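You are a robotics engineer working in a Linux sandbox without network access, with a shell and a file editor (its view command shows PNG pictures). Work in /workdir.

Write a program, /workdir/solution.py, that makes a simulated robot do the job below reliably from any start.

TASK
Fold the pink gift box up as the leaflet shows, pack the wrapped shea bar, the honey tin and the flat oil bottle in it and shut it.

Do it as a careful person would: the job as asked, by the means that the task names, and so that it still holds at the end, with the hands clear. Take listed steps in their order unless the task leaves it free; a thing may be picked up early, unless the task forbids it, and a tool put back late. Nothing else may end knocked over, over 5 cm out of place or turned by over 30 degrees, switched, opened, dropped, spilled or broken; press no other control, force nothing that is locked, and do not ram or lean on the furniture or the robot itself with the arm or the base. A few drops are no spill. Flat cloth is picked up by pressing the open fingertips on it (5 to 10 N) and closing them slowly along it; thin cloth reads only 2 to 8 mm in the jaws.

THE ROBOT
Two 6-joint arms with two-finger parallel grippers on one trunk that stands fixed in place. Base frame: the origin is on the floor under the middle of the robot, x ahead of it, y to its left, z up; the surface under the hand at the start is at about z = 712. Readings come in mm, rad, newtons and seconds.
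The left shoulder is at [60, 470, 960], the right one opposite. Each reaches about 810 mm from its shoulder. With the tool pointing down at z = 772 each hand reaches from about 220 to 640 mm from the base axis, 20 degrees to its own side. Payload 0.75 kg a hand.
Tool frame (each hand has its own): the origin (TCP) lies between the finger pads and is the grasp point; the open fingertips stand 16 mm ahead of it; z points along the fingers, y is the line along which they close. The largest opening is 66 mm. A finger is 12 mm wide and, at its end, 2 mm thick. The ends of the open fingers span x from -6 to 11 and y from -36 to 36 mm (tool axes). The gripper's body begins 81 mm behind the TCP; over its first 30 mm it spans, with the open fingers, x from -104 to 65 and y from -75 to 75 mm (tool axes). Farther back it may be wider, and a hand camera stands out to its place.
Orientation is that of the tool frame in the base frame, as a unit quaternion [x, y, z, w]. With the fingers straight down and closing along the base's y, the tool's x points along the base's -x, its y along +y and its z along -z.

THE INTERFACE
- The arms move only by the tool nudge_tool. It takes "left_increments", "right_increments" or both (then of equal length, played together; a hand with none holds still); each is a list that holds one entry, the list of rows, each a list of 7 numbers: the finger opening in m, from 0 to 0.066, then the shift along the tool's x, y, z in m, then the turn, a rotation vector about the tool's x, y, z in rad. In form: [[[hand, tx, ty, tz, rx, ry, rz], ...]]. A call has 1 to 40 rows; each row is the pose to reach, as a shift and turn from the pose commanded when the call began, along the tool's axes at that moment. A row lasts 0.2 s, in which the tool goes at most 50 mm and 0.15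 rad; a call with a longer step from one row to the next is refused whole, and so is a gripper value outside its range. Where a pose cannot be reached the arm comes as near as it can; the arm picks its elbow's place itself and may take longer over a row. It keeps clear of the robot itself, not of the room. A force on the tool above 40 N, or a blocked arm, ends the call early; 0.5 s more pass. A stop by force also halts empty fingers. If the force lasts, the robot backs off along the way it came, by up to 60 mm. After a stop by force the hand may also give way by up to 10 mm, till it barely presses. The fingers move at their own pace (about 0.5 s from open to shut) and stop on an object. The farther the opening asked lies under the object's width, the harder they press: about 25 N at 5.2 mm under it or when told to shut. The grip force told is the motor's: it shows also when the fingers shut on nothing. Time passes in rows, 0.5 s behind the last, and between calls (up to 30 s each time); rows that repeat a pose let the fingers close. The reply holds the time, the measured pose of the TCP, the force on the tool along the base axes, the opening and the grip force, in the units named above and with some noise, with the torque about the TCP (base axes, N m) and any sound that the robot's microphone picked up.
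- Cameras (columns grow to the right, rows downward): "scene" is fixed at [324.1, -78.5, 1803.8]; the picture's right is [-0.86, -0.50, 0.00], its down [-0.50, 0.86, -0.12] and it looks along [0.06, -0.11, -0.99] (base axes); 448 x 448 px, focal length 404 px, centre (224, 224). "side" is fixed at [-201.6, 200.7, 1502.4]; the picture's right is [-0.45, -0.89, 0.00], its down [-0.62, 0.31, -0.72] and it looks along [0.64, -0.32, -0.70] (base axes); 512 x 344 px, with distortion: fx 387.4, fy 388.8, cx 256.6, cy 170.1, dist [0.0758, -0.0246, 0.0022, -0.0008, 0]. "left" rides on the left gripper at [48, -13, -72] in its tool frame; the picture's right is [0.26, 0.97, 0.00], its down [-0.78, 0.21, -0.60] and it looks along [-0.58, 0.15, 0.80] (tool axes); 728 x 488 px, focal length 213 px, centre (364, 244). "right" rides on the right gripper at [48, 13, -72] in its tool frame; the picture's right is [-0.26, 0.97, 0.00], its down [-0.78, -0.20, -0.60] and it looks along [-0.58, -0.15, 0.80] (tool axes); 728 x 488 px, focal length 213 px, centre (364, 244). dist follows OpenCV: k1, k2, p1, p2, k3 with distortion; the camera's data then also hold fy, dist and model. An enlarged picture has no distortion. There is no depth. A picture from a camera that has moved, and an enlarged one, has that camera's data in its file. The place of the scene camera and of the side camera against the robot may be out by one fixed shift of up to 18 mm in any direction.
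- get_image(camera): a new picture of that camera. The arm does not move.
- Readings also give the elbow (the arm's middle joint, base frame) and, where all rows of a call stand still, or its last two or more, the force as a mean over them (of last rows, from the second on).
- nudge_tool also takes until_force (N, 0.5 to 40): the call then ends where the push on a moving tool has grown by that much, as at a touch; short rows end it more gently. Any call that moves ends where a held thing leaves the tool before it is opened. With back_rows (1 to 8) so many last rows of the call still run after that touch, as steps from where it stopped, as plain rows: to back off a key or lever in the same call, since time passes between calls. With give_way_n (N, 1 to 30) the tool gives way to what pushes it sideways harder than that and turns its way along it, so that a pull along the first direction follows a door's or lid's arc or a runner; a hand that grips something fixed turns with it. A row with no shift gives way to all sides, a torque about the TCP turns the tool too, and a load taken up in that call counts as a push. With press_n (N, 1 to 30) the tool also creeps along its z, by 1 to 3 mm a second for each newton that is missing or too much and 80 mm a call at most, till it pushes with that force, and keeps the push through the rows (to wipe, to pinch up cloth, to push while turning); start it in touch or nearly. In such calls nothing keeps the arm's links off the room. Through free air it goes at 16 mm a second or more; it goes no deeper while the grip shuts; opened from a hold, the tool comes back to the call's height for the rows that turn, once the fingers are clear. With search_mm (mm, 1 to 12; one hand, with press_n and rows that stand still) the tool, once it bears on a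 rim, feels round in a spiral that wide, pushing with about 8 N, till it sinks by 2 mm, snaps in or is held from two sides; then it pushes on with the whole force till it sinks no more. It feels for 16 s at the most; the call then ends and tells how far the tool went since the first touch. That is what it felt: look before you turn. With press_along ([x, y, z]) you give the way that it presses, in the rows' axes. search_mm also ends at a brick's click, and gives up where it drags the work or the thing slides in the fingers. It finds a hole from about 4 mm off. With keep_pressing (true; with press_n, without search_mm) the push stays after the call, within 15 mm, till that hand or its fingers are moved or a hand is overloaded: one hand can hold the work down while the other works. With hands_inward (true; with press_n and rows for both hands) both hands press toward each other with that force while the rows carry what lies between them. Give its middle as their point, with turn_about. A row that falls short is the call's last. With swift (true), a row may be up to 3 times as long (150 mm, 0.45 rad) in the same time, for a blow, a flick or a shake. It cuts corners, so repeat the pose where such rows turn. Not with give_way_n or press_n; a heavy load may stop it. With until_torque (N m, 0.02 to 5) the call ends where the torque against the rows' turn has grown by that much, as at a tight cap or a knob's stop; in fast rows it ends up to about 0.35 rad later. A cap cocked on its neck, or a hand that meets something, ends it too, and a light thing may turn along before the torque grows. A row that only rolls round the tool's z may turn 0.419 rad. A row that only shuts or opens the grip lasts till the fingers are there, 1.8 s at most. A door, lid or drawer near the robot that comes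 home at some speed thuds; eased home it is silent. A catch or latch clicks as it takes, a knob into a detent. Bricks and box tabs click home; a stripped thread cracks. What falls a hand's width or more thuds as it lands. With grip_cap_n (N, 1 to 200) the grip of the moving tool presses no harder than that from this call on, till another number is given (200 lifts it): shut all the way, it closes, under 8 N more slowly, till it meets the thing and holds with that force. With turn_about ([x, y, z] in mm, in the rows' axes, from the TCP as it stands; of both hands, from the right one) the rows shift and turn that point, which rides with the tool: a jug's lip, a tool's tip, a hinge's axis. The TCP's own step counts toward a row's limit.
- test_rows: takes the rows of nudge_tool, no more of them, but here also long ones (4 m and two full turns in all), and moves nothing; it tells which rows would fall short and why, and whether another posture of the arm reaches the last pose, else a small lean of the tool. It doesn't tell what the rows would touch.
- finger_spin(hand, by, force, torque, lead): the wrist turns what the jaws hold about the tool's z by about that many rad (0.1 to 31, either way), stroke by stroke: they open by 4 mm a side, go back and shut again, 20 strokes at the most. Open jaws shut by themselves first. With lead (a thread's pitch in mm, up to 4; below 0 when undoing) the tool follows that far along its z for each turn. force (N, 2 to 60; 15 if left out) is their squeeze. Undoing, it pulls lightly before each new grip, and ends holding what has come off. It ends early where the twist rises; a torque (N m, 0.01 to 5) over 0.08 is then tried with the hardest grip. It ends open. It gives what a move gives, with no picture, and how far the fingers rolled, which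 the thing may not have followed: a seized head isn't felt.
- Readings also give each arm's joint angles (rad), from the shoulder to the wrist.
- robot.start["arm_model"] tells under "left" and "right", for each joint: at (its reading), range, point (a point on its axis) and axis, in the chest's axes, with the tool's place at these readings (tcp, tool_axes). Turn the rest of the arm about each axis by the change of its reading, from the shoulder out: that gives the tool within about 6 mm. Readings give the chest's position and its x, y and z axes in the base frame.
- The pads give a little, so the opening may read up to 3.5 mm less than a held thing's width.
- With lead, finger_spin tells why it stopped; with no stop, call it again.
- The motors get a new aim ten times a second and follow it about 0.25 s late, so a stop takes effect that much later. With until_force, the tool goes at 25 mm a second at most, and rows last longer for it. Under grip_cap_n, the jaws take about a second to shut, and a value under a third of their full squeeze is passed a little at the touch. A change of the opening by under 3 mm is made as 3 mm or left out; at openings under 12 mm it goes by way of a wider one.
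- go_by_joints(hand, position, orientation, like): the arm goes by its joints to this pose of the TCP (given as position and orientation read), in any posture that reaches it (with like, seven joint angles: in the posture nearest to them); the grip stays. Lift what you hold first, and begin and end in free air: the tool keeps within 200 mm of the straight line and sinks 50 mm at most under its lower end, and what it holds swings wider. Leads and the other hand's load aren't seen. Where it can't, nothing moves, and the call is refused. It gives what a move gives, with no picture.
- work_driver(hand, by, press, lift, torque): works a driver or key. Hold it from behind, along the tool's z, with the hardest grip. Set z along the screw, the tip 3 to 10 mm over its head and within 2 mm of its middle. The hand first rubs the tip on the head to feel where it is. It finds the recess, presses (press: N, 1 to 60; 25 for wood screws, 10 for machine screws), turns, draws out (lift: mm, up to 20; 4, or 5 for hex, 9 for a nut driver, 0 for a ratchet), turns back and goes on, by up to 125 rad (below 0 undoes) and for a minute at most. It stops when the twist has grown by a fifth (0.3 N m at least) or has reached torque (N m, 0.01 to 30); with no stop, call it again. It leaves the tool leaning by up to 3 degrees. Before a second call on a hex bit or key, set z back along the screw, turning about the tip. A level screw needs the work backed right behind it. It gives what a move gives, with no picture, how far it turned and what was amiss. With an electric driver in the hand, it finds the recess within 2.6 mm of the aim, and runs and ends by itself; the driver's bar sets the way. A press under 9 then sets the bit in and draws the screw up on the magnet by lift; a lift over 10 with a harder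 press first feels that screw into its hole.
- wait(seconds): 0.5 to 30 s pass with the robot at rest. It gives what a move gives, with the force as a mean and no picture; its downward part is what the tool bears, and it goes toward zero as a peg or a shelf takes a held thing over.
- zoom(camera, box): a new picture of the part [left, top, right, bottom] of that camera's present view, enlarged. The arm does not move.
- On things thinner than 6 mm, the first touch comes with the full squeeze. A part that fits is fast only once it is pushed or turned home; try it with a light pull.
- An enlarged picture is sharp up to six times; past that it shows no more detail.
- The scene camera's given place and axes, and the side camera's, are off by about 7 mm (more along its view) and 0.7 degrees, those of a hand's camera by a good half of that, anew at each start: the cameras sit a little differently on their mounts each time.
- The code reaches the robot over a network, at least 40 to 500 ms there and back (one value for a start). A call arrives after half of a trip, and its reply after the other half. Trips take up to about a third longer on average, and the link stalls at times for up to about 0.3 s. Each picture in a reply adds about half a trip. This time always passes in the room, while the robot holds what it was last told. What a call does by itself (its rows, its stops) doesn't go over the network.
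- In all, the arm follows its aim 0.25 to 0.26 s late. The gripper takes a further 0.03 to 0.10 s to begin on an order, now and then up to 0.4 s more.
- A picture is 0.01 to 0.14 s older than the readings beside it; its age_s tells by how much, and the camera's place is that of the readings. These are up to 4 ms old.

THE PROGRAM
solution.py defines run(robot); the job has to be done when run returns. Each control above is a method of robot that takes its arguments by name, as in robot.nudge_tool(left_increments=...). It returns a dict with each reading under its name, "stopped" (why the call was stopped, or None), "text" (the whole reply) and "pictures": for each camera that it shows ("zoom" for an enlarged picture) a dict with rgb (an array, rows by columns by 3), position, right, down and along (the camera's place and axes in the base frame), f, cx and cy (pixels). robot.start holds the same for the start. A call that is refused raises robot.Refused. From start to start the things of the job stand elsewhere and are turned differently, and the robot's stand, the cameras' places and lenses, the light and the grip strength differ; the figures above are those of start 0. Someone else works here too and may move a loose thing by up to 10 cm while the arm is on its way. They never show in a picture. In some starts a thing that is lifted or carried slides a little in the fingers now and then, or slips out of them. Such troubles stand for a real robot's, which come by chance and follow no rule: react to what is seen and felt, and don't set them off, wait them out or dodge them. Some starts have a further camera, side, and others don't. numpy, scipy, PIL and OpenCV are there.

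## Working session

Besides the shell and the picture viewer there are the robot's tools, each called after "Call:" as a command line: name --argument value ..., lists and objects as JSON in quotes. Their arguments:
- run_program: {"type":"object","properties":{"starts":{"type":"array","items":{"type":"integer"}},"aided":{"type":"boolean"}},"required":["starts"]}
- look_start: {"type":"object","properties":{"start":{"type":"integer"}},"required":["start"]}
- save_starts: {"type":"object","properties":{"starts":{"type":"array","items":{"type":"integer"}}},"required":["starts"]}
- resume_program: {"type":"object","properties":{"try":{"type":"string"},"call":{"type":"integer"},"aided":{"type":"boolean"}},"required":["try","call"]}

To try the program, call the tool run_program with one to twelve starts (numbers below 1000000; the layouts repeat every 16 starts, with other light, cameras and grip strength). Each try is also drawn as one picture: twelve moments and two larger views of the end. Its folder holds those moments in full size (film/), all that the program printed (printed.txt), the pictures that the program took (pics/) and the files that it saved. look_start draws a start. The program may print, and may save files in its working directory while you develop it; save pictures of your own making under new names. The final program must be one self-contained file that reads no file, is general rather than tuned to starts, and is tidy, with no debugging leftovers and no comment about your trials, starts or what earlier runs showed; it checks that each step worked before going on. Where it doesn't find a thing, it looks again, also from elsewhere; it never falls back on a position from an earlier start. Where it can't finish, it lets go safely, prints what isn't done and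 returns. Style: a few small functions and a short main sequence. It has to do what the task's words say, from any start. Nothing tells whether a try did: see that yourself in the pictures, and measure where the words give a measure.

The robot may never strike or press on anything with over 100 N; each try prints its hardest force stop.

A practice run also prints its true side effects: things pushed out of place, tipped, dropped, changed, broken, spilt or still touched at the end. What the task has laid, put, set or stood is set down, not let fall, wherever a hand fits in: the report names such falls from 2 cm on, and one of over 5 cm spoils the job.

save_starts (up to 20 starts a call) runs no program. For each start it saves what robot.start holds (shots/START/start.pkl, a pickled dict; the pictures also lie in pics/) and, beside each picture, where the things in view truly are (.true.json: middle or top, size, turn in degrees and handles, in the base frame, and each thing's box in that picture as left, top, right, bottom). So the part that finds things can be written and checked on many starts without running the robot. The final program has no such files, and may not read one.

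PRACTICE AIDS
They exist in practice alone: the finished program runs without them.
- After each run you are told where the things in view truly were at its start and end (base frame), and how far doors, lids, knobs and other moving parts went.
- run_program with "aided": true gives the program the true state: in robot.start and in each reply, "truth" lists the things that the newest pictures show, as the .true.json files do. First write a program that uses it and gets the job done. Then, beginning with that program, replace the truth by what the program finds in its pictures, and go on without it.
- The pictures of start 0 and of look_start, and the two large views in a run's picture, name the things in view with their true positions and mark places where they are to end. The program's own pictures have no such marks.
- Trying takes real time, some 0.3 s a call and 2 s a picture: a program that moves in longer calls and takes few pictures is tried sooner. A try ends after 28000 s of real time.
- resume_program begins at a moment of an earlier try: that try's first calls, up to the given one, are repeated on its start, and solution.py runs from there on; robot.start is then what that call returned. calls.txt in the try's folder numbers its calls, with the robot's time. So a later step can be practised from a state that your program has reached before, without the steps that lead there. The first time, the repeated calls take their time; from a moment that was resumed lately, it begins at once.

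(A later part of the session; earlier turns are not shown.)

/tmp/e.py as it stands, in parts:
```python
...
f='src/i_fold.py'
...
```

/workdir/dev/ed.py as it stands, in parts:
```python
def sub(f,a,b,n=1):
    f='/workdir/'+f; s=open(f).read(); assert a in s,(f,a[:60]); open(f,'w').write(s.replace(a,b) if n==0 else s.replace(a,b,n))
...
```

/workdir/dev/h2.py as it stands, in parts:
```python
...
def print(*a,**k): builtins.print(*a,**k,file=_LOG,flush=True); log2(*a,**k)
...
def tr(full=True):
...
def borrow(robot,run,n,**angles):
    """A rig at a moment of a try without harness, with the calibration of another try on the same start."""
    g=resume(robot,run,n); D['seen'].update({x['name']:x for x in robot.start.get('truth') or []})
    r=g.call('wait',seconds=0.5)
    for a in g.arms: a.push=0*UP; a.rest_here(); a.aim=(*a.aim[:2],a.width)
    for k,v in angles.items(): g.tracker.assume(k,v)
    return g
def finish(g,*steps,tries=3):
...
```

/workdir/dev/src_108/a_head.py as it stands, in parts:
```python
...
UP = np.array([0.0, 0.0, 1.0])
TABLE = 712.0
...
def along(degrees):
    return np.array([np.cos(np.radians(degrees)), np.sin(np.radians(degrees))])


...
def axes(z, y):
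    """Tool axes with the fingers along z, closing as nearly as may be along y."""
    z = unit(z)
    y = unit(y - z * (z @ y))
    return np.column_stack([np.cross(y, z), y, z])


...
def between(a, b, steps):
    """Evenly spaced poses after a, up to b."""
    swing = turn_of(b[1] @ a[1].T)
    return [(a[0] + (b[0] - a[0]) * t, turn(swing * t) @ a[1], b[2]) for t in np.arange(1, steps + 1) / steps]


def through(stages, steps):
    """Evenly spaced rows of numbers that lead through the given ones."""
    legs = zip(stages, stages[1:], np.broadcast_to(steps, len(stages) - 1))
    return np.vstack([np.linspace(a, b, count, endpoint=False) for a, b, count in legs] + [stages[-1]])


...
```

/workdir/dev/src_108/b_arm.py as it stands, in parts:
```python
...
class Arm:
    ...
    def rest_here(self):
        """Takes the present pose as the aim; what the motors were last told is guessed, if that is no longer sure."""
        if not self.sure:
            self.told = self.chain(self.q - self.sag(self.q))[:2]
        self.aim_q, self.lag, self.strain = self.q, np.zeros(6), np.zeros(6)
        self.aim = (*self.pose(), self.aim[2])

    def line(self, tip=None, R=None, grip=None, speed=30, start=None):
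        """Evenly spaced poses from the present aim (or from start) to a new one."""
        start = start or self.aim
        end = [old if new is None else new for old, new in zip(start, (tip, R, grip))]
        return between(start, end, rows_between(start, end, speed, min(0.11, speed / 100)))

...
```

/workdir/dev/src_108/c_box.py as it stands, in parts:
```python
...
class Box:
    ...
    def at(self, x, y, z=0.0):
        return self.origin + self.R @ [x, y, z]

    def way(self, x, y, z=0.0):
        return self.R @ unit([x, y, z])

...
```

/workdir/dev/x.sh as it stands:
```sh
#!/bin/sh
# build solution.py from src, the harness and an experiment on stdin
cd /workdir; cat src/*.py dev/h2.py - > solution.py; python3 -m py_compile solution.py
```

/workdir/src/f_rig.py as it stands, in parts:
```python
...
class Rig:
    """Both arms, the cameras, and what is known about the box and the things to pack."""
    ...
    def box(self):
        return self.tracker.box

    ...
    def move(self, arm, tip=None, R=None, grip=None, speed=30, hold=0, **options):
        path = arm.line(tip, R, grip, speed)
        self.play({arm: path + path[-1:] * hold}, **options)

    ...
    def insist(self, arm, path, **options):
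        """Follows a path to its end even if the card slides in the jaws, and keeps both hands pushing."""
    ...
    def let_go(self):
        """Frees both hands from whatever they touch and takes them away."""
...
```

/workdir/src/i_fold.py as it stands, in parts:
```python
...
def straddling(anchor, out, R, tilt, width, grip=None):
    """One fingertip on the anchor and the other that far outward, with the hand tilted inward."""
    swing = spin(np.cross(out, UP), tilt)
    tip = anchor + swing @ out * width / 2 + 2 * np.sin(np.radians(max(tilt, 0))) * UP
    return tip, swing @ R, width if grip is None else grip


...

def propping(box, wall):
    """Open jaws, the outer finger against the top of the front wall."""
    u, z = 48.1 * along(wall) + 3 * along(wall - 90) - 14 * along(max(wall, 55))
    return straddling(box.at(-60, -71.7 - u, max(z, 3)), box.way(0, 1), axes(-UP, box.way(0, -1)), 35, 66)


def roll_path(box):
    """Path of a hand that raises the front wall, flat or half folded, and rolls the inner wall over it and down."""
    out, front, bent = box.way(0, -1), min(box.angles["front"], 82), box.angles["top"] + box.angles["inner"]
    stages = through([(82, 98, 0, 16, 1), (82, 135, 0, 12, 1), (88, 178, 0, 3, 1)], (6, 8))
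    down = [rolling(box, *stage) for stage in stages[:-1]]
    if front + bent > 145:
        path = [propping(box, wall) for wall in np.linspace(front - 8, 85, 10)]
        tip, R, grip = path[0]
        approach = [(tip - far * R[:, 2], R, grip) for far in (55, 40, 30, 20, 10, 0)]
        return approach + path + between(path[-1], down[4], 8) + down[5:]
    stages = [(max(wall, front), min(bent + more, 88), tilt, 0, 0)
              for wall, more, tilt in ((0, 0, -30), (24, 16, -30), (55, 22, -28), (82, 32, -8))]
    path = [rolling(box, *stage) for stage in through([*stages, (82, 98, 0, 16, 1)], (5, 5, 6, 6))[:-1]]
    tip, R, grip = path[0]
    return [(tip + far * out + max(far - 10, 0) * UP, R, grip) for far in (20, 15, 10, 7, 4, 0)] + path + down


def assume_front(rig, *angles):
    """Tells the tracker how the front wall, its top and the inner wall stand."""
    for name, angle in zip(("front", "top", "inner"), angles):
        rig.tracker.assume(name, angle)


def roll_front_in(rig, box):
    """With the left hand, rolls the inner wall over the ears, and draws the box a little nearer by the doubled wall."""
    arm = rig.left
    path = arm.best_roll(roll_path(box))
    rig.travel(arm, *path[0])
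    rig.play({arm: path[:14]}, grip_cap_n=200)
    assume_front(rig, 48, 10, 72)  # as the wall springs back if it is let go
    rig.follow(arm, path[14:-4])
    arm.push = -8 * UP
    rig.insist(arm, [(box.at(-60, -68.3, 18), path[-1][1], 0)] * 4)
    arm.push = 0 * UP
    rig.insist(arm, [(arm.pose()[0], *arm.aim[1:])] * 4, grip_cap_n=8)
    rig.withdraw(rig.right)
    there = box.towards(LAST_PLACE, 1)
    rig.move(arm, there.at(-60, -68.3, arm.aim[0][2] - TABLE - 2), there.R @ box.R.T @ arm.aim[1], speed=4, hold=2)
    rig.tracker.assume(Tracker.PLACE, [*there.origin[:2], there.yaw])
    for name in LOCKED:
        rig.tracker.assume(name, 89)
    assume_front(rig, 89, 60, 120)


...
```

```bash
cd /workdir; cat runs/113_start137/log2.txt | grep -vE "fit .* True|travel/|press/|withdraw/travel" | sed -E 's/(tin|bottle|bar)\([^)]*\)?//g; s/ +/ /g' | cut -c1-170 | sed -n '7,70p'
```

```text
===== lock_front call 471 (361 -18 714 y180 t0) LS=86 RS=86 LFE=87 RFE=88 LBE=86 RBE=85 FW=47 WT=2 IW=72
471 1209s look right FW IW (364 -22 y179) err [ 3.6 -4.6] -0.7 FW=48/47 WT=10/2 IW=65/72
478 R 1218s touch/press [ 1.5 189.4 10.1] e [ 1.5 -0.6 0.1] F [-2 -2 2] w 66.0 0N 
479 R 1219s touch/press [ 0.4 187.7 6.2] e [ 0.4 -2.3 3.2] F [-5 -4 14] w 66.0 0N (361 -18 713 y180 t0)
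476 1220s hold right 190 
480 1232s look right (364 -21 y179) err [ 4. -3.8] -0.7 WT=10/2 IW=65/72
488 R 1245s touch/press [ 1.6 36.5 9.6] e [ 1.6 1.5 -0.4] F [-3 -2 2] w 12.1 0N 
489 R 1246s touch/press [-1.1 33.2 8.5] e [-1.1 -1.8 5.5] F [-4 -5 14] w 12.1 0N (362 -15 713 y180 t0)
485 1247s hold right 35 
492 L 1257s roll_front_in/lock_front [-61.2 -84.3 68. ] e [-1.2 -3.6 -0.5] F [-3 3 1] w 0.0 25N (362 -16 713 y180 t0) FW=50 WT=4 IW=84
493 L 1258s insist/follow [-61. -79.4 68.5] e [-1. -2. -0.4] F [-4 4 2] w 0.0 25N FW=54
494 L 1260s insist/follow [-60.7 -69.8 68.9] e [-0.7 0.7 -0.3] F [-3 3 2] w 0.0 25N FW=62 IW=85
495 L 1261s insist/follow [-60.1 -59.8 68.5] e [-0.1 0.1 0.3] F [-3 4 2] w 0.0 25N FW=68 IW=86
496 L 1262s insist/follow [-60.2 -49.5 65.5] e [-0.2 0.1 0.1] F [-5 4 1] w 0.0 25N FW=74 WT=5 IW=89
497 L 1263s insist/follow [-60.5 -46.9 63.1] e [-0.5 -0. 0.8] F [-4 6 2] w 6.0 0N LS=85 FW=72 IW=94
498 L 1264s insist/follow [-60.8 -51.2 60.8] e [-0.8 1.6 0.8] F [-4 5 2] w 17.9 0N FW=64 WT=6 IW=100
499 L 1266s insist/follow [-60.9 -59.5 57.8] e [-0.9 1.2 -0.5] F [-3 6 3] w 34.9 0N FW=46 IW=106
500 L 1267s insist/follow [-60.5 -63.4 54.4] e [-0.5 1.5 0.3] F [-4 6 3] w 44.9 0N FW=38 WT=5 IW=108
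501 L 1268s insist/follow [-60.5 -61.5 51.1] e [-0.5 2.8 4.3] F [ 1 -1 4] w 41.8 0N FW=39 WT=6 IW=114
502 L 1269s insist/follow [-59.8 -68.6 40.1] e [ 0.2 -4. 0.4] F [ 1 -1 4] w 38.9 0N LS=87 FW=28 WT=7 IW=128
503 L 1271s insist/follow [-59.3 -69.5 31.2] e [ 0.7 -4.6 -2.1] F [0 2 2] w 35.9 0N LS=86 LFE=88 FW=25 WT=8 IW=141
504 L 1273s insist/follow [-60. -65.6 27.6] e [-0. -0.4 -0. ] F [-1 2 4] w 29.9 0N LFE=92 RFE=92 FW=33 WT=9 IW=150
505 L 1274s insist/roll_front_in [-57.7 -67.1 23.5] e [2.3 1.2 5.5] F [-4 2 19] w 1.9 34N (362 -16 713 y179 t0) LS=91 RS=85 LFE=91 RFE=91 WT=8 IW=152
506 L 1276s insist/roll_front_in [-57.2 -68.3 22.6] e [ 0.4 -1.2 -0.9] F [ 1 -1 -6] w 2.6 9N (362 -16 713 y180 t0) LFE=90 RFE=90 FW=32 IW=154
507 R 1276s withdraw/roll_front_in [ 0.7 32.9 11. ] e [ 0.7 -2.1 2.5] F [-2 -1 -1] w 12.1 0N (362 -16 716 y179 t1) LS=90 RS=84 LFE=91 RFE=91 IW=153 BW=1
508 R 1278s withdraw/roll_front_in [-2. 51.3 31.5] e [-2. 0.3 0.1] F [ 1 2 -3] w 12.1 0N (363 -17 717 y179 t2) LS=89 LFE=92 FW=33 IW=152
509 L 1280s roll_front_in/lock_front [-70.4 -75.5 23.8] e [3.7 3.5 2.2] F [-6 3 3] w 2.4 9N (373 -7 714 y179 t0) BW=0
490 1280s roll_front_in (373 -7 714 y179 t0) LS=89 RS=84 LFE=92 RFE=91 LBE=86 RBE=85 FW=33 WT=8 IW=152
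509 1289s look right (376 -10 y178) err [ 2.5 -3.8] 0.4 FW=89/33 WT=60/8 IW=120/152
514 R 1298s press_tabs_home/lock_front [ 61.5 -65. 70.8] e [-0.5 1. -1.2] F [-2 -6 0] w 0.0 6N (375 -7 714 y178 t0)
515 R 1299s bear_down/press_tabs_home [ 60.9 -67.6 63.3] e [-1.1 -1.1 1.3] F [-1 -3 2] w 0.0 7N (375 -7 713 y178 t0)
516 R 1300s bear_down/press_tabs_home [ 61.1 -69.5 58. ] e [-0.9 -3. 3. ] F [0 1 1] w 0.0 7N 
517 R 1301s bear_down/press_tabs_home [ 57. -60. 49.] e [-5. 6.5 -6. ] F [ 2 5 12] w 0.0 7N RS=92 RFE=106
520 R 1311s bear_down/press_tabs_home [ 55.4 -58.9 50.2] e [-1.6 0.8 1.3] F [ 2 6 -2] w 0.0 6N RS=91 RFE=101
521 R 1312s bear_down/press_tabs_home [ 55.6 -56.4 70.4] e [-1.3 3.3 -1.6] F [ 0 0 -2] w 0.0 6N RS=87 RFE=92
522 R 1314s bear_down/press_tabs_home [ 61. -66.9 62.1] e [-1. -0.4 0.1] F [-1 -6 1] w 0.0 6N 
523 R 1315s bear_down/press_tabs_home [ 62.1 -67.4 55.4] e [ 0.1 -0.9 0.4] F [-2 -4 1] w 0.0 6N 
524 R 1316s bear_down/press_tabs_home [ 59.5 -62. 49.1] e [-2.5 4.5 -5.9] F [ 2 8 12] w 0.0 6N RS=92 RFE=101
526 R 1320s bear_down/press_tabs_home [ 59.7 -61.8 48.9] e [-2.3 4.7 -6.1] F [ 1 3 15] w 0.0 6N 
528 R 1324s bear_down/press_tabs_home [ 59.8 -61.4 48.9] e [-2.2 5.1 -6.1] F [ 1 4 17] w 0.0 6N RFE=102
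530 R 1328s bear_down/press_tabs_home [ 59.8 -60.9 48.6] e [-2.2 5.6 -6.4] F [ 0 2 19] w 0.0 6N (375 -7 713 y179 t0)
532 R 1332s bear_down/press_tabs_home [ 59.9 -60.6 48.5] e [-2.1 5.9 -6.5] F [ 0 5 26] w 0.0 6N 
534 R 1336s bear_down/press_tabs_home [ 59.9 -60.5 48.4] e [-2.1 6. -6.6] F [ 0 5 28] w 0.0 6N (376 -7 713 y179 t0)
536 R 1340s bear_down/press_tabs_home [ 59.7 -60.1 48.4] e [-2.3 6.4 -6.6] F [ 2 10 30] w 0.0 6N (376 -8 713 y179 t0)
538 R 1344s bear_down/press_tabs_home [ 59.9 -59.8 48.3] e [-2.1 6.7 -6.7] F [ 1 4 28] w 0.0 6N LFE=91 RFE=103
541 R 1354s bear_down/press_tabs_home [ 59. -62.6 49.7] e [-1.1 -3.4 1.4] F [3 5 0] w 0.0 6N (375 -7 714 y178 t0) LFE=92 RFE=100
542 R 1355s bear_down/press_tabs_home [ 60.2 -58.4 71.7] e [ 0.1 0.8 -0.3] F [ 1 2 -2] w 0.0 6N RS=87 RFE=92
543 R 1356s bear_down/press_tabs_home [ 60.1 -65.9 61.4] e [-1.9 -1.9 -0.6] F [-2 -6 0] w 0.0 6N 
544 R 1358s bear_down/press_tabs_home [ 61.2 -67.9 56.3] e [-0.8 -3.9 1.3] F [ 0 -2 0] w 0.0 6N 
545 R 1359s bear_down/press_tabs_home [ 59.3 -61.2 49.1] e [-2.7 2.8 -5.9] F [ 2 8 10] w 0.0 6N (375 -7 713 y178 t0) RS=92 RFE=101
547 R 1363s bear_down/press_tabs_home [ 59.5 -60.8 48.9] e [-2.5 3.2 -6.1] F [ 3 9 13] w 0.0 6N 
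549 R 1367s bear_down/press_tabs_home [ 59.7 -60.3 49. ] e [-2.3 3.7 -6. ] F [ 3 7 18] w 0.0 7N RFE=102
551 R 1371s bear_down/press_tabs_home [ 59.9 -59.3 48.7] e [-2.1 4.7 -6.3] F [ 1 3 20] w 0.0 6N RFE=103
553 R 1375s bear_down/press_tabs_home [ 60. -59. 48.5] e [-2. 5. -6.5] F [ 2 7 25] w 0.0 6N (376 -7 713 y179 t0)
555 R 1379s bear_down/press_tabs_home [ 59.8 -58.8 48.6] e [-2.2 5.2 -6.4] F [ 0 4 25] w 0.0 6N RFE=104
557 R 1383s bear_down/press_tabs_home [ 59.9 -58.3 48.5] e [-2.1 5.7 -6.5] F [ 1 2 25] w 0.0 6N (376 -8 713 y179 t0) LFE=91
559 R 1387s bear_down/press_tabs_home [ 60.1 -57.9 48.3] e [-1.9 6.1 -6.7] F [ 1 4 30] w 0.0 6N 
562 R 1397s bear_down/press_tabs_home [ 59.9 -58.8 50. ] e [-0.4 -1.7 1.6] F [ 2 5 -1] w 0.0 6N (376 -8 714 y179 t0) RS=91 RFE=99 FW=32
563 R 1398s bear_down/press_tabs_home [ 61.8 -56.2 71.2] e [ 1.5 0.8 -0.8] F [ 0 1 -2] w 0.0 6N RS=87 RFE=91
564 R 1400s bear_down/press_tabs_home [ 62.9 -68.6 61.3] e [ 0.9 0.4 -0.7] F [-2 -6 1] w 0.0 7N 
565 R 1401s bear_down/press_tabs_home [ 62.5 -71.5 54.4] e [ 0.5 -2.5 -0.6] F [0 0 2] w 0.0 6N 
566 R 1402s bear_down/press_tabs_home [ 60.6 -64.9 49.2] e [-1.4 4.1 -5.8] F [3 4 9] w 0.0 6N (376 -8 713 y179 t0) RS=92 RFE=102
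568 R 1406s bear_down/press_tabs_home [ 60.6 -64.6 48.9] e [-1.4 4.4 -6.1] F [ 0 1 16] w 0.0 6N 
570 R 1410s bear_down/press_tabs_home [ 60.7 -64.5 48.8] e [-1.3 4.5 -6.2] F [ 2 7 20] w 0.0 7N LS=90
```

```bash
cd /workdir; grep -n -A8 "^def through\|^def between" src/a_head.py; python3 - <<'E'
import sys; sys.path.insert(0,'dev')
from ed import sub
sub('src/i_fold.py','''def propping(box, wall):
    """Open jaws, the outer finger against the top of the front wall."""
    u, z = 48.1 * along(wall) + 3 * along(wall - 90) - 14 * along(max(wall, 55))
    return straddling(box.at(-60, -71.7 - u, max(z, 3)), box.way(0, 1), axes(-UP, box.way(0, -1)), 35, 66)
''','''def propping(box, wall, tilt, width):
    """The outer finger against the top of the front wall, and the other above the inner wall."""
    u, z = 48.1 * along(wall) + 3 * along(wall - 90) - 14 * along(max(wall, 55))
    return straddling(box.at(-60, -71.7 - u, max(z, 3)), box.way(0, 1), axes(-UP, box.way(0, -1)), tilt, width)
''')
sub('src/i_fold.py','''    if front + bent > 145:
        path = [propping(box, wall) for wall in np.linspace(front - 8, 85, 10)]
''','''    if front + bent > 105:
        stages = through([(front - 8, 50, 66), (88, 50, 66), (88, 50, 42), (86, 12, 38)], (9, 4, 6))
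        path = [propping(box, *stage) for stage in stages]
''')
sub('src/i_fold.py','''between(path[-1], down[4], 8) + down[5:]''','''between(path[-1], down[7], 3) + down[8:]''')
E
dev/x.sh <<'E'
def run(robot):
    g=borrow(robot,'110_start137',459)
    for a in g.arms: a.sure=False; a.rest_here(); a.aim=(*a.aim[:2],a.width)
    assume_front(g,48,10,72)
    print(tr())
    g.let_go(); print(tr())
    finish(g,lock_front,tries=1)
E
```

```text
88:def between(a, b, steps):
89-    """Evenly spaced poses after a, up to b."""
90-    swing = turn_of(b[1] @ a[1].T)
91-    return [(a[0] + (b[0] - a[0]) * t, turn(swing * t) @ a[1], b[2]) for t in np.arange(1, steps + 1) / steps]
92-
93-
94:def through(stages, steps):
95-    """Evenly spaced rows of numbers that lead through the given ones."""
96-    legs = zip(stages, stages[1:], np.broadcast_to(steps, len(stages) - 1))
97-    return np.vstack([np.linspace(a, b, count, endpoint=False) for a, b, count in legs] + [stages[-1]])
98-
99-
100-def off_trunk(tip, R):
101-    """How far a hand keeps from the robot's own body."""
102-    return (tip + (OUTERMOST - TIP) @ R.T - [TRUNK[0], np.inf, TRUNK[1]]).max(1).min()
```

Call:
resume_program --try "109_start137" --call 475 --aided true

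```text
start 137: the program ran to its end; ended at 1360 s after 81 calls; force stops 0; side effects: none; picture: runs/114_start137/film.png
truly, at the start (base frame, mm): pink gift box middle [328.0, -71.0, 713.0], turned 154.0 degrees; wrapped shea bar middle [330.0, 143.0, 722.0], turned -8.0 degrees; pink gift box inside top [327.0, -72.0, 715.0], turned 154.0 degrees; honey tin middle [547.0, -70.0, 722.0], turned -81.0 degrees; flat oil bottle middle [590.0, 99.0, 721.0], turned -30.0 degrees; pink gift box back wall middle [286.0, -157.0, 713.0], turned to -0.0 degrees (shut 90.0, open 0.0); pink gift box left side middle [428.0, -119.0, 713.0], turned to 0.0 degrees (shut 90.0, open 0.0); pink gift box left back ear middle [386.0, -205.0, 713.0], turned to 0.0 degrees (shut 90.0, open 0.0); pink gift box inner wall middle [393.0, 64.0, 713.0], turned to 0.0 degrees (shut 90.0, open 0.0); pink gift box right front ear middle [271.0, 65.0, 713.0], turned to -0.0 degrees (shut 90.0, open 0.0); pink gift box wall top middle [382.0, 40.0, 713.0], turned to -0.0 degrees (shut 90.0, open 0.0); pink gift box front wall middle [370.0, 15.0, 713.0], turned to -0.0 degrees (shut 90.0, open 0.0); blue dish middle [346.0, 220.0, 719.0], turned 0.0 degrees; pink gift box lid middle [247.0, -239.0, 713.0], turned to 0.0 degrees (shut 90.0, open 0.0); pink gift box right side middle [228.0, -23.0, 713.0], turned to 0.0 degrees (shut 90.0, open 0.0); pink gift box right back ear middle [187.0, -109.0, 713.0], turned to 0.0 degrees (shut 90.0, open 0.0)
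truly, at the end (base frame, mm): pink gift box middle [380.0, -6.0, 714.0], turned -179.0 degrees; wrapped shea bar middle [516.0, 145.0, 722.0], turned 115.0 degrees; pink gift box inside top [380.0, -7.0, 715.0], turned -179.0 degrees; honey tin middle [599.0, -130.0, 722.0], turned -89.0 degrees; flat oil bottle middle [590.0, 99.0, 721.0], turned -30.0 degrees; pink gift box wall top middle [380.0, 63.0, 762.0], turned to 87.2 degrees (shut 90.0, open 0.0); pink gift box front wall middle [380.0, 66.0, 738.0], turned to 89.4 degrees (shut 90.0, open 0.0); blue dish middle [346.0, 220.0, 719.0], turned 0.0 degrees; pink gift box inner wall middle [380.0, 59.0, 738.0], turned to 91.9 degrees (shut 90.0, open 0.0); white bowl middle [406.0, 350.0, 744.0], turned 0.0 degrees; pink gift box right front ear middle [322.0, 62.0, 738.0], turned to 89.6 degrees (shut 90.0, open 0.0); pink gift box lid flap middle [383.0, -278.0, 714.0], turned to 0.1 degrees (shut 90.0, open 0.0); pink gift box right lid wing middle [282.0, -196.0, 714.0], turned to 0.1 degrees (shut 90.0, open 0.0); pink gift box left side middle [467.0, -5.0, 738.0], turned to 89.2 degrees (shut 90.0, open 0.0); beeswax candle middle [246.0, 335.0, 732.0], turned 0.0 degrees; pink gift box lid middle [382.0, -192.0, 714.0], turned to -0.0 degrees (shut 90.0, open 0.0)
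truly, parts that move: pink gift box back wall turns from 90 (shut) to 0 (open) degrees: -0 at the start, -1 to 0.9 on the way, 0 at the end; pink gift box left side turns from 90 (shut) to 0 (open) degrees: 0 at the start, 0 to 89.2 on the way, 89.2 at the end; pink gift box left back ear turns from 90 (shut) to 0 (open) degrees: 0 at the start, 0 to 85.7 on the way, 85.6 at the end; pink gift box inner wall turns from 90 (shut) to 0 (open) degrees: 0 at the start, 0 to 133.6 on the way, 91.9 at the end; pink gift box right front ear turns from 90 (shut) to 0 (open) degrees: -0 at the start, -0 to 90 on the way, 89.6 at the end; pink gift box wall top turns from 90 (shut) to 0 (open) degrees: -0 at the start, -0 to 88.9 on the way, 87.2 at the end; pink gift box front wall turns from 90 (shut) to 0 (open) degrees: -0 at the start, -0 to 90.6 on the way, 89.4 at the end; pink gift box lid turns from 90 (shut) to 0 (open) degrees: 0 at the start, -0.2 to 0.5 on the way, -0 at the end
```

```bash
cd /workdir; cat runs/114_start137/log2.txt | grep -vE "fit .* True|travel/[pv]|press/|withdraw/travel" | sed -E 's/(tin|bottle|bar)\([^)]*\)?//g; s/ +/ /g' | cut -c1-170 | sed -n '13,56p'
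```

```text
488 R 1244s touch/press [ 1.8 36.8 9.6] e [ 1.8 1.8 -0.4] F [-1 -2 2] w 12.1 0N 
489 R 1246s touch/press [-0.3 32.8 8.3] e [-0.3 -2.2 5.3] F [-4 -6 13] w 12.1 0N (364 -13 713 y180 t0)
485 1246s hold right 35 
491 L 1256s travel/roll_front_in [ -60.1 -123.1 78.2] e [-0.1 0.4 -1.1] F [-2 2 1] w 65.6 0N (363 -14 713 y180 t0)
492 L 1259s roll_front_in/lock_front [-61.3 -65.6 57.4] e [-1.3 -4.7 -2.1] F [-2 3 -2] w 66.0 0N FW=67
493 L 1260s insist/follow [-62.9 -59.2 58.4] e [-2.9 -4.5 -2.4] F [-4 5 3] w 65.8 0N (363 -15 713 y180 t0) LS=85 LFE=88 FW=78
494 L 1262s insist/follow [-62.6 -58.9 56.8] e [-2.6 -0.3 0.6] F [2 1 2] w 54.4 0N LFE=89 RFE=89 FW=85
495 L 1263s insist/follow [-59.3 -61.9 51.3] e [ 0.7 0.5 -0.3] F [0 1 2] w 42.0 0N FW=87
496 L 1264s insist/follow [-57.8 -60.8 47.2] e [ 2.2 -0.7 -0.3] F [-1 2 -2] w 39.4 1N FW=85 WT=5 IW=89
497 L 1265s insist/follow [-60.8 -55.5 44.6] e [-0.8 3.3 1.6] F [-5 4 3] w 39.3 0N LFE=90 RFE=90 FW=90 IW=94
498 L 1266s insist/follow [-61. -55.7 39. ] e [-1. 2.8 0.8] F [-3 4 2] w 39.3 0N LFE=89 RFE=89 FW=88 WT=7 IW=108
499 L 1268s insist/follow [-60.5 -58.8 38.4] e [-0.5 3.9 3.5] F [-3 3 2] w 35.5 1N FW=86 WT=8 IW=116
500 L 1269s insist/follow [-60.3 -60.4 34.8] e [-0.3 4.6 4.4] F [0 1 3] w 33.2 2N LS=86 FW=88 IW=123
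501 L 1271s insist/follow [-58.2 -64.1 28.4] e [1.8 1.1 0.8] F [ 4 -5 5] w 30.8 2N LS=88 RS=88 LFE=90 RFE=90 FW=90 WT=11 IW=134
502 L 1272s insist/roll_front_in [-57.8 -67.2 26.3] e [2.2 1.1 8.3] F [-2 3 20] w 12.9 33N (363 -14 713 y-180 t0) FW=91 WT=38 IW=129
503 L 1274s insist/roll_front_in [-57.9 -67.4 24.7] e [-0.1 -0.2 -1.6] F [ 3 -4 -6] w 13.4 6N (363 -14 714 y-180 t0) LS=89 RS=89 FW=90 WT=44 IW=125
504 R 1275s withdraw/roll_front_in [ 0.2 33.8 10.4] e [ 0.2 -1.2 2.1] F [-2 -1 -3] w 12.1 0N (363 -15 716 y180 t1) WT=43 BW=1
505 R 1276s withdraw/roll_front_in [-1.2 51.2 32.6] e [-1.2 0.1 1.3] F [ 2 2 -2] w 12.1 0N (362 -14 716 y180 t1)
506 L 1278s roll_front_in/lock_front [-72.7 -77.4 24.9] e [0.4 0.4 0.6] F [-5 4 0] w 13.3 6N (377 -4 714 y180 t0) WT=44 BW=0
490 1278s roll_front_in (377 -4 714 y180 t0) LS=89 RS=89 LFE=90 RFE=90 LBE=86 RBE=85 FW=90 WT=44 IW=125
506 1288s look right (381 -8 y179) err [ 3.4 -4.4] -0.9 WT=60/44
511 R 1296s press_tabs_home/lock_front [ 64.5 -65.2 70.4] e [ 2.5 0.8 -1.6] F [-2 -6 0] w 0.0 7N 
512 R 1297s bear_down/press_tabs_home [ 63.8 -67.2 62.6] e [ 1.8 -0.7 0.6] F [-1 -4 1] w 0.0 6N 
513 R 1298s bear_down/press_tabs_home [ 63.3 -68.1 58. ] e [ 1.3 -1.6 3. ] F [-1 -5 3] w 0.0 6N 
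514 R 1300s bear_down/press_tabs_home [ 63.2 -66.7 56.5] e [ 1.2 -0.2 1.5] F [ 0 5 14] w 0.0 7N (379 -5 713 y179 t0) WT=55 IW=121
516 R 1304s bear_down/press_tabs_home [ 63.6 -64.2 55.5] e [1.6 2.3 0.5] F [-2 6 20] w 0.0 7N (379 -6 714 y-180 t0) WT=66 IW=114
 TEXT 518 ['heard: click, click']
518 R 1308s bear_down/press_tabs_home [ 64. -61. 53.9] e [ 2. 5.5 -1.1] F [-3 4 23] w 0.0 6N (380 -7 714 y-179 t0) WT=80 IW=101
520 R 1313s bear_down/press_tabs_home [ 63.9 -65.9 53.9] e [ 1.9 0.6 -1.1] F [-1 0 26] w 0.0 6N (380 -7 718 y-179 t4) WT=83 IW=98 BW=-1
522 R 1317s bear_down/press_tabs_home [ 63.5 -64.8 53.4] e [ 1.5 1.7 -1.6] F [ 0 3 30] w 0.0 6N (380 -6 715 y-179 t1) WT=85 IW=95
524 R 1321s bear_down/press_tabs_home [ 63.5 -63.7 53.2] e [ 1.5 2.8 -1.8] F [ 1 2 31] w 0.0 6N (380 -6 714 y-180 t0) WT=87 IW=93 BW=0
526 R 1325s bear_down/press_tabs_home [ 63.5 -63.8 52.9] e [ 1.5 2.7 -2.1] F [ 1 4 33] w 0.0 6N WT=88 IW=92 BW=-1
528 R 1329s bear_down/press_tabs_home [ 63.6 -63. 52.8] e [ 1.6 3.5 -2.2] F [-1 -3 32] w 0.0 6N WT=89 BW=0
531 R 1338s bear_down/press_tabs_home [ 62.2 -65.5 59.3] e [-1.5 -2.7 6.5] F [ 3 7 -2] w 0.0 7N (380 -6 713 y-179 t0)
532 R 1340s bear_down/press_tabs_home [ 63.7 -62.6 73.8] e [0.1 0.1 1.8] F [ 0 0 -3] w 0.0 7N 
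533 R 1341s press_tabs_home/lock_front [61.4 11.2 85.1] e [-0.6 1.2 0.1] F [ 1 5 -1] w 0.0 7N 
506 1341s press_tabs_home (380 -6 713 y-179 t0) LS=89 RS=89 LFE=90 RFE=90 LBE=86 RBE=85 FW=90 WT=89 IW=92
535 L 1349s withdraw/lock_front [-60.4 -66.2 21.2] e [-2.7 -0.7 -3.1] F [ 3 -3 0] w 30.1 0N (380 -6 714 y-179 t0) FW=89 WT=87
536 L 1350s withdraw/lock_front [-60.8 -66.5 55.1] e [-3.2 -0.9 2.9] F [ 0 0 -3] w 30.1 0N 
536 1359s look left FW (384 -11 y180) err [ 4.2 -5.9] -0.8 FW=87/89
===== end call 540 1359s real 90s (380 -6 714 y-179 t0) LS=89 RS=89 LFE=90 RFE=90 LBE=86 RBE=85 FW=89 WT=87 IW=92
```

```bash
cd /workdir; dev/x.sh <<'E'
def run(robot):
    g=borrow(robot,'110_start137',459)
    for a in g.arms: a.sure=False; a.rest_here(); a.aim=(*a.aim[:2],a.width)
    assume_front(g,48,10,72)
    g.let_go(); print(tr())
    old=Rig.call; done=[0]
    def call(g,tool,**k):
        names=[f.function for f in __import__('inspect').stack(0)]
        if tool=='nudge_tool' and 'follow' in names and g.left.width<36 and not done[0]:
            k['until_force']=0.5
            r=old(g,tool,**k); print('PROVOKED',r['stopped'])
            if r['stopped']: r['stopped']='the held thing left the tool'; done[0]=1
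            return r
        return old(g,tool,**k)
    Rig.call=call
    press=press_tabs_home
    globals()['press_tabs_home']=lambda g: None
    finish(g,lock_front,tries=1)
    globals()['press_tabs_home']=press
    finish(g,lock_front,tries=1)
E
```

```text
(no output)
```

Call:
resume_program --try "109_start137" --call 475 --aided true

```text
start 137: the program ran to its end; ended at 1470 s after 129 calls; force stops 0; side effects: none; picture: runs/115_start137/film.png
truly, at the start (base frame, mm): pink gift box middle [328.0, -71.0, 713.0], turned 154.0 degrees; wrapped shea bar middle [330.0, 143.0, 722.0], turned -8.0 degrees; pink gift box inside top [327.0, -72.0, 715.0], turned 154.0 degrees; honey tin middle [547.0, -70.0, 722.0], turned -81.0 degrees; flat oil bottle middle [590.0, 99.0, 721.0], turned -30.0 degrees; pink gift box back wall middle [286.0, -157.0, 713.0], turned to -0.0 degrees (shut 90.0, open 0.0); pink gift box left side middle [428.0, -119.0, 713.0], turned to 0.0 degrees (shut 90.0, open 0.0); pink gift box left back ear middle [386.0, -205.0, 713.0], turned to 0.0 degrees (shut 90.0, open 0.0); pink gift box inner wall middle [393.0, 64.0, 713.0], turned to 0.0 degrees (shut 90.0, open 0.0); pink gift box right front ear middle [271.0, 65.0, 713.0], turned to -0.0 degrees (shut 90.0, open 0.0); pink gift box wall top middle [382.0, 40.0, 713.0], turned to -0.0 degrees (shut 90.0, open 0.0); pink gift box front wall middle [370.0, 15.0, 713.0], turned to -0.0 degrees (shut 90.0, open 0.0); blue dish middle [346.0, 220.0, 719.0], turned 0.0 degrees; pink gift box lid middle [247.0, -239.0, 713.0], turned to 0.0 degrees (shut 90.0, open 0.0); pink gift box right side middle [228.0, -23.0, 713.0], turned to 0.0 degrees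 (shut 90.0, open 0.0); pink gift box right back ear middle [187.0, -109.0, 713.0], turned to 0.0 degrees (shut 90.0, open 0.0)
truly, at the end (base frame, mm): pink gift box middle [378.0, -8.0, 714.0], turned -179.0 degrees; wrapped shea bar middle [516.0, 145.0, 722.0], turned 115.0 degrees; pink gift box inside top [378.0, -9.0, 715.0], turned -179.0 degrees; honey tin middle [599.0, -130.0, 722.0], turned -89.0 degrees; flat oil bottle middle [590.0, 99.0, 721.0], turned -30.0 degrees; pink gift box wall top middle [376.0, 61.0, 762.0], turned to 82.5 degrees (shut 90.0, open 0.0); pink gift box front wall middle [376.0, 64.0, 738.0], turned to 89.4 degrees (shut 90.0, open 0.0); blue dish middle [346.0, 220.0, 719.0], turned 0.0 degrees; pink gift box inner wall middle [376.0, 57.0, 739.0], turned to 96.6 degrees (shut 90.0, open 0.0); white bowl middle [406.0, 350.0, 744.0], turned 0.0 degrees; pink gift box lid flap middle [384.0, -280.0, 714.0], turned to 0.2 degrees (shut 90.0, open 0.0); pink gift box right front ear middle [318.0, 59.0, 738.0], turned to 89.6 degrees (shut 90.0, open 0.0); pink gift box right lid wing middle [282.0, -199.0, 714.0], turned to 0.4 degrees (shut 90.0, open 0.0); pink gift box left side middle [465.0, -6.0, 738.0], turned to 89.0 degrees (shut 90.0, open 0.0); beeswax candle middle [246.0, 335.0, 732.0], turned 0.0 degrees; pink gift box lid middle [382.0, -194.0, 714.0], turned to 0.0 degrees (shut 90.0, open 0.0)
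truly, parts that move: pink gift box back wall turns from 90 (shut) to 0 (open) degrees: -0 at the start, -0.3 to 1.7 on the way, -0 at the end; pink gift box left side turns from 90 (shut) to 0 (open) degrees: 0 at the start, 0 to 89 on the way, 89 at the end; pink gift box left back ear turns from 90 (shut) to 0 (open) degrees: 0 at the start, 0 to 85.7 on the way, 85.4 at the end; pink gift box inner wall turns from 90 (shut) to 0 (open) degrees: 0 at the start, 0 to 132.8 on the way, 96.6 at the end; pink gift box right front ear turns from 90 (shut) to 0 (open) degrees: -0 at the start, -0 to 90 on the way, 89.6 at the end; pink gift box wall top turns from 90 (shut) to 0 (open) degrees: -0 at the start, -0 to 84.1 on the way, 82.5 at the end; pink gift box front wall turns from 90 (shut) to 0 (open) degrees: -0 at the start, -0 to 90.6 on the way, 89.4 at the end; pink gift box lid turns from 90 (shut) to 0 (open) degrees: 0 at the start, -0.3 to 0.2 on the way, 0 at the end
```

```bash
cd /workdir; cat runs/115_start137/log2.txt | grep -vE "fit .* True|travel/[pv]|press/|/press |withdraw/travel|let_go/run" | sed -E 's/(tin|bottle|bar)\([^)]*\)?//g; s/ +/ /g' | cut -c1-170 | sed -n '15,90p'
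```

```text
499 L 1269s insist/follow [-61.2 -58.3 37.9] e [-1.2 4.5 3. ] F [-4 3 3] w 35.5 1N FW=86 WT=8 IW=116
PROVOKED stopped in row 2 (left hand): the force on the tool changed by as much as was asked; the commanded pose now lies on the row's line, as far along as the tool got
500 L 1270s insist/follow [-60.1 -57.8 34.6] e [0. 0. 0.] F [ 3 -3 2] w 32.8 1N LS=86 FW=88 IW=121
501 L 1271s insist/follow [-59. -60.3 37.2] e [1. 4.7 6.8] F [-1 -1 4] w 33.3 2N (362 -15 713 y180 t0) FW=87 IW=120
501 R 1271s insist/follow [ 0.1 34.8 7.8] e [ 0.1 -0.2 -0.7] F [-2 0 20] w 12.1 0N 
502 L 1272s insist/follow [-58.6 -64.4 28.8] e [1.4 0.8 1.2] F [ 2 -5 5] w 28.7 2N LS=87 RS=87 LFE=90 RFE=90 FW=90 WT=13 IW=133
503 L 1274s insist/roll_front_in [-58.4 -67.2 27.9] e [1.6 1.1 9.9] F [-5 3 21] w 13.1 33N (362 -15 713 y-180 t0) LS=88 RS=88 FW=91 WT=37 IW=128
504 L 1276s insist/roll_front_in [-57.9 -68.4 26.4] e [ 0.6 -1.2 -1.4] F [ 2 -2 -8] w 12.6 9N (361 -15 714 y-180 t0) FW=90 WT=44 IW=125
505 R 1276s withdraw/roll_front_in [-1.5 32.7 10.8] e [-1.5 -2.3 2.3] F [-2 -1 0] w 12.1 0N (362 -14 716 y-180 t1) BW=1
506 R 1278s withdraw/roll_front_in [-0.2 52.4 28.7] e [-0.2 1.3 -2.7] F [ 3 2 -3] w 12.1 0N (362 -15 717 y-180 t1)
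507 L 1280s roll_front_in/lock_front [-73.9 -79.3 26.8] e [ 0.2 -1. 0.9] F [-4 3 1] w 12.1 8N (378 -4 714 y-179 t0) WT=46 IW=124 BW=0
490 1280s roll_front_in (378 -4 714 y-179 t0) LS=88 RS=88 LFE=90 RFE=90 LBE=86 RBE=85 FW=90 WT=46 IW=124
511 L 1292s withdraw/lock_front [-61. -68.5 27. ] e [-1. -0.2 1.1] F [-3 0 3] w 30.1 0N (379 0 713 y-179 t0) LS=88 RS=88 LFE=89 RFE=89 FW=88 WT=34 IW=112
512 L 1294s withdraw/lock_front [-63.2 -66.8 60.8] e [-3.2 1.5 6.9] F [ 3 -4 -2] w 30.4 2N (381 4 736 y-180 t6) FW=85 WT=33 IW=105 BW=2
Trouble lock_front the front wall's tabs have not taken
513 L 1295s let_go/attempt [-68.1 -65.7 76. ] e [-4.8 1.1 12.2] F [ 2 -2 -2] w 44.4 0N (382 -7 714 y180 t0) LS=86 RS=86 LFE=87 RFE=88 FW=52 WT=25 IW=75 BW=0
514 L 1297s let_go/attempt [-67.7 -68. 105.7] e [-4.6 -1. 6.9] F [ 0 0 -1] w 66.0 0N 
515 R 1298s let_go/attempt [120.3 389.4 290.2] e [-0.3 0.1 1.6] F [-2 -1 -2] w 12.1 0N 
516 R 1300s let_go/attempt [120.6 390.1 323. ] e [ 0.2 0.9 -0.7] F [ 0 -1 -2] w 12.1 0N 
GAVE UP
===== end call 519 1309s real 67s (382 -7 714 y180 t0) LS=86 RS=86 LFE=87 RFE=88 LBE=86 RBE=85 FW=52 WT=25 IW=75
===== lock_front call 519 (382 -7 714 y180 t0) LS=86 RS=86 LFE=87 RFE=88 LBE=86 RBE=85 FW=52 WT=25 IW=75
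519 1323s look right FW IW (385 -9 y179) err [ 3.8 -3. ] -0.9 FW=54/52 IW=70/75
524 1332s hold right 190 
528 1345s look right (387 -8 y179) err [ 3.3 -3.2] -0.9
533 1359s hold right 35 
539 L 1368s travel/roll_front_in [ -58.4 -122.6 81.4] e [ 1.6 -2. -1.3] F [-3 2 2] w 66.0 0N 
540 L 1371s roll_front_in/lock_front [-61. -62.5 59.5] e [-1. -2.3 -0.1] F [-2 3 -1] w 66.0 0N FW=70
541 L 1373s insist/follow [-62.5 -59. 59.8] e [-2.5 -4.4 -1. ] F [-4 4 2] w 66.0 0N (385 -4 713 y179 t0) LS=85 LFE=88 FW=75
542 L 1374s insist/follow [-61.1 -59.1 56.7] e [-1.1 -0.6 0.5] F [1 1 2] w 54.2 0N FW=82
543 L 1375s insist/follow [-60. -62.8 52. ] e [-0. -0.4 0.4] F [1 1 1] w 42.2 0N 
544 L 1376s insist/follow [-59.5 -60.2 44.9] e [ 0.5 -0.1 -2.5] F [ 0 2 -4] w 39.8 1N (384 -4 713 y179 t0) IW=75
545 L 1378s insist/follow [-59.7 -57.3 44.6] e [0.3 1.5 1.7] F [-4 4 1] w 39.4 0N LFE=89 RFE=89 FW=84 WT=26 IW=78
546 L 1379s insist/follow [-60.3 -56.8 40. ] e [-0.3 1.7 1.8] F [-4 5 3] w 39.4 0N FW=83 WT=29 IW=90
547 L 1380s insist/follow [-60.2 -58.2 38.9] e [-0.2 4.5 4. ] F [-3 3 4] w 35.5 1N LS=86 FW=84 IW=96
548 L 1381s insist/follow [-59.3 -61.8 30.4] e [0.7 3.2 0. ] F [-3 3 2] w 33.0 1N LS=87 RS=87 FW=87 WT=32 IW=110
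549 L 1383s insist/follow [-58.1 -64.3 25.5] e [ 1.9 0.9 -2.1] F [-2 1 2] w 30.3 1N LS=88 RS=88 LFE=90 RFE=90 FW=89 WT=35 IW=118
550 L 1384s insist/roll_front_in [-56.7 -67.4 22.2] e [3.3 0.9 4.2] F [-4 2 18] w 7.8 33N (384 -3 713 y180 t0) FW=91 WT=56 IW=123
551 L 1386s insist/roll_front_in [-56. -68.2 21.3] e [ 0.7 -0.8 -0.9] F [ 7 -8 -7] w 8.7 9N (383 -3 713 y180 t0) LBE=85 WT=58 IW=121
552 R 1387s withdraw/roll_front_in [ 0.9 33.6 10.2] e [ 0.9 -1.4 1.7] F [ 0 0 -3] w 12.1 0N (382 -3 715 y180 t0) FW=90 WT=59 IW=120
553 R 1388s withdraw/roll_front_in [-0.1 49.8 32.2] e [-0.1 -1.2 0.8] F [ 3 2 -3] w 12.1 0N 
554 L 1390s roll_front_in/lock_front [-52.6 -67. 22.4] e [-0.9 -1.7 2.2] F [ 5 -5 -4] w 8.7 8N (381 -5 714 y-179 t0)
538 1389s roll_front_in (381 -5 714 y-179 t0) LS=88 RS=88 LFE=90 RFE=90 LBE=85 RBE=85 FW=90 WT=59 IW=120
554 1399s look right (382 -9 y181) err [ 2.2 -3.9] -0.5
559 R 1407s press_tabs_home/lock_front [ 61.9 -66.5 71.6] e [-0.1 -0.5 -0.4] F [-3 -6 1] w 0.0 6N 
560 R 1408s bear_down/press_tabs_home [ 60.7 -69.2 62.7] e [-1.3 -2.7 0.7] F [-1 -3 1] w 0.0 6N 
561 R 1410s bear_down/press_tabs_home [ 60.9 -71.4 58.5] e [-1.1 -4.9 3.5] F [0 2 2] w 0.0 6N (379 -6 716 y-180 t1)
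562 R 1411s bear_down/press_tabs_home [ 61.5 -70.1 56.9] e [-0.5 -3.6 1.9] F [ 1 9 12] w 0.0 6N (380 -7 715 y-179 t1) IW=119
564 R 1415s bear_down/press_tabs_home [ 63. -67. 56.5] e [ 1. -0.5 1.5] F [-1 5 18] w 0.0 6N (380 -9 716 y-179 t1) WT=61 IW=118
566 R 1419s bear_down/press_tabs_home [ 63.3 -66.7 56.4] e [ 1.3 -0.2 1.4] F [ 1 8 21] w 0.0 6N (379 -9 716 y-178 t1) WT=62 IW=117
568 R 1423s bear_down/press_tabs_home [ 63.4 -65.9 55.4] e [1.4 0.6 0.4] F [ 2 11 25] w 0.0 6N (380 -9 716 y-178 t1) WT=72 IW=108
570 R 1427s bear_down/press_tabs_home [ 63.9 -65.1 54.7] e [ 1.9 1.4 -0.3] F [ 1 7 25] w 0.0 6N (379 -9 716 y-178 t1) LS=89 RS=89 WT=77 IW=104
 TEXT 571 ['heard: click, click']
572 R 1431s bear_down/press_tabs_home [ 64.1 -64.9 54.4] e [ 2.1 1.6 -0.6] F [-2 1 30] w 0.0 6N (379 -10 716 y-178 t1) WT=80 IW=101
574 R 1435s bear_down/press_tabs_home [ 64.3 -65.2 54.3] e [ 2.3 1.3 -0.7] F [ 1 4 33] w 0.0 6N (379 -9 716 y-178 t1) IW=100
576 R 1439s bear_down/press_tabs_home [ 64.2 -65.1 54.1] e [ 2.2 1.4 -0.9] F [ 2 5 33] w 0.0 6N (379 -9 715 y-178 t1) WT=81 IW=99
579 R 1449s bear_down/press_tabs_home [ 63.4 -68.6 61.2] e [-1.2 -3.8 7.6] F [ 1 2 -1] w 0.0 7N (378 -9 715 y-178 t1) WT=84 IW=96
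580 R 1450s bear_down/press_tabs_home [ 64.1 -69.3 77.6] e [-0.5 -4.5 5.6] F [ 2 5 -2] w 0.0 6N 
581 R 1452s press_tabs_home/lock_front [62.3 9.1 85.2] e [ 0.3 -0.9 0.2] F [ 2 5 -2] w 0.0 6N (378 -8 716 y-178 t1)
554 1451s press_tabs_home (378 -8 716 y-178 t1) LS=89 RS=89 LFE=90 RFE=90 LBE=85 RBE=85 FW=90 WT=84 IW=96
583 L 1459s withdraw/lock_front [-56.9 -63.4 30.5] e [ 1.5 2.2 10.3] F [-4 4 1] w 29.9 0N (378 -8 714 y-179 t0) FW=89 WT=82 IW=97
584 L 1460s withdraw/lock_front [-54.6 -65.7 45.7] e [ 3.8 -0. -2.5] F [-1 1 -1] w 29.9 0N 
584 1469s look left FW (381 -13 y181) err [ 3.3 -5.8] -0.1 FW=87/89 WT=89/82 IW=89/97
===== end call 588 1469s real 149s (378 -8 714 y-179 t0) LS=89 RS=89 LFE=90 RFE=90 LBE=85 RBE=85 FW=89 WT=82 IW=97
```

```bash
cd /workdir; python3 - <<'E'
import sys; sys.path.insert(0,'dev')
from ed import sub
sub('src/i_fold.py','''    rig.move(arm, there.at(-60, -68.3, arm.aim[0][2] - TABLE - 2), there.R @ box.R.T @ arm.aim[1], speed=4, hold=2)
''','''    rig.insist(arm, arm.line(there.at(-60, -68.3, arm.aim[0][2] - TABLE - 2), there.R @ box.R.T @ arm.aim[1], speed=4))
    arm.push = -4 * UP  # so that the table, not this hand, bears the press on the wall
    rig.insist(arm, [arm.aim] * 2)
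''')
E
dev/x.sh <<'E'
def run(robot):
    g=borrow(robot,'110_start137',459)
    for a in g.arms: a.sure=False; a.rest_here(); a.aim=(*a.aim[:2],a.width)
    assume_front(g,48,10,72)
    g.let_go(); print(tr())
    press=press_tabs_home
    globals()['press_tabs_home']=lambda g: None
    finish(g,lock_front,tries=1)
    globals()['press_tabs_home']=press
    finish(g,lock_front,tries=1)
E
```

```text
(no output)
```

Call:
resume_program --try "109_start137" --call 475 --aided true

```text
start 137: the program ran to its end; ended at 1466 s after 127 calls; force stops 0; side effects: none; picture: runs/116_start137/film.png
truly, at the start (base frame, mm): pink gift box middle [328.0, -71.0, 713.0], turned 154.0 degrees; wrapped shea bar middle [330.0, 143.0, 722.0], turned -8.0 degrees; pink gift box inside top [327.0, -72.0, 715.0], turned 154.0 degrees; honey tin middle [547.0, -70.0, 722.0], turned -81.0 degrees; flat oil bottle middle [590.0, 99.0, 721.0], turned -30.0 degrees; pink gift box back wall middle [286.0, -157.0, 713.0], turned to -0.0 degrees (shut 90.0, open 0.0); pink gift box left side middle [428.0, -119.0, 713.0], turned to 0.0 degrees (shut 90.0, open 0.0); pink gift box left back ear middle [386.0, -205.0, 713.0], turned to 0.0 degrees (shut 90.0, open 0.0); pink gift box inner wall middle [393.0, 64.0, 713.0], turned to 0.0 degrees (shut 90.0, open 0.0); pink gift box right front ear middle [271.0, 65.0, 713.0], turned to -0.0 degrees (shut 90.0, open 0.0); pink gift box wall top middle [382.0, 40.0, 713.0], turned to -0.0 degrees (shut 90.0, open 0.0); pink gift box front wall middle [370.0, 15.0, 713.0], turned to -0.0 degrees (shut 90.0, open 0.0); blue dish middle [346.0, 220.0, 719.0], turned 0.0 degrees; pink gift box lid middle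 [247.0, -239.0, 713.0], turned to 0.0 degrees (shut 90.0, open 0.0); pink gift box right side middle [228.0, -23.0, 713.0], turned to 0.0 degrees (shut 90.0, open 0.0); pink gift box right back ear middle [187.0, -109.0, 713.0], turned to 0.0 degrees (shut 90.0, open 0.0)
truly, at the end (base frame, mm): pink gift box middle [379.0, -8.0, 714.0], turned -178.0 degrees; wrapped shea bar middle [516.0, 145.0, 722.0], turned 115.0 degrees; pink gift box inside top [379.0, -10.0, 715.0], turned -178.0 degrees; honey tin middle [599.0, -130.0, 722.0], turned -89.0 degrees; flat oil bottle middle [590.0, 99.0, 721.0], turned -30.0 degrees; pink gift box wall top middle [377.0, 60.0, 762.0], turned to 87.8 degrees (shut 90.0, open 0.0); pink gift box front wall middle [377.0, 63.0, 738.0], turned to 89.4 degrees (shut 90.0, open 0.0); blue dish middle [346.0, 220.0, 719.0], turned 0.0 degrees; pink gift box inner wall middle [377.0, 56.0, 738.0], turned to 91.3 degrees (shut 90.0, open 0.0); white bowl middle [406.0, 350.0, 744.0], turned 0.0 degrees; pink gift box right front ear middle [319.0, 58.0, 738.0], turned to 89.6 degrees (shut 90.0, open 0.0); pink gift box lid flap middle [387.0, -281.0, 714.0], turned to 0.2 degrees (shut 90.0, open 0.0); pink gift box right lid wing middle [284.0, -201.0, 714.0], turned to 0.1 degrees (shut 90.0, open 0.0); pink gift box left side middle [465.0, -6.0, 738.0], turned to 89.2 degrees (shut 90.0, open 0.0); beeswax candle middle [246.0, 335.0, 732.0], turned 0.0 degrees; pink gift box lid middle [384.0, -195.0, 714.0], turned to -0.0 degrees (shut 90.0, open 0.0)
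truly, parts that move: pink gift box back wall turns from 90 (shut) to 0 (open) degrees: -0 at the start, -0.1 to 1.1 on the way, 0 at the end; pink gift box left side turns from 90 (shut) to 0 (open) degrees: 0 at the start, 0 to 89.2 on the way, 89.2 at the end; pink gift box left back ear turns from 90 (shut) to 0 (open) degrees: 0 at the start, 0 to 85.7 on the way, 85.4 at the end; pink gift box inner wall turns from 90 (shut) to 0 (open) degrees: 0 at the start, 0 to 133.6 on the way, 91.3 at the end; pink gift box right front ear turns from 90 (shut) to 0 (open) degrees: -0 at the start, -0 to 90 on the way, 89.6 at the end; pink gift box wall top turns from 90 (shut) to 0 (open) degrees: -0 at the start, -0 to 89.5 on the way, 87.8 at the end; pink gift box front wall turns from 90 (shut) to 0 (open) degrees: -0 at the start, -0 to 90.6 on the way, 89.4 at the end; pink gift box lid turns from 90 (shut) to 0 (open) degrees: 0 at the start, -0.2 to 0.1 on the way, -0 at the end
```

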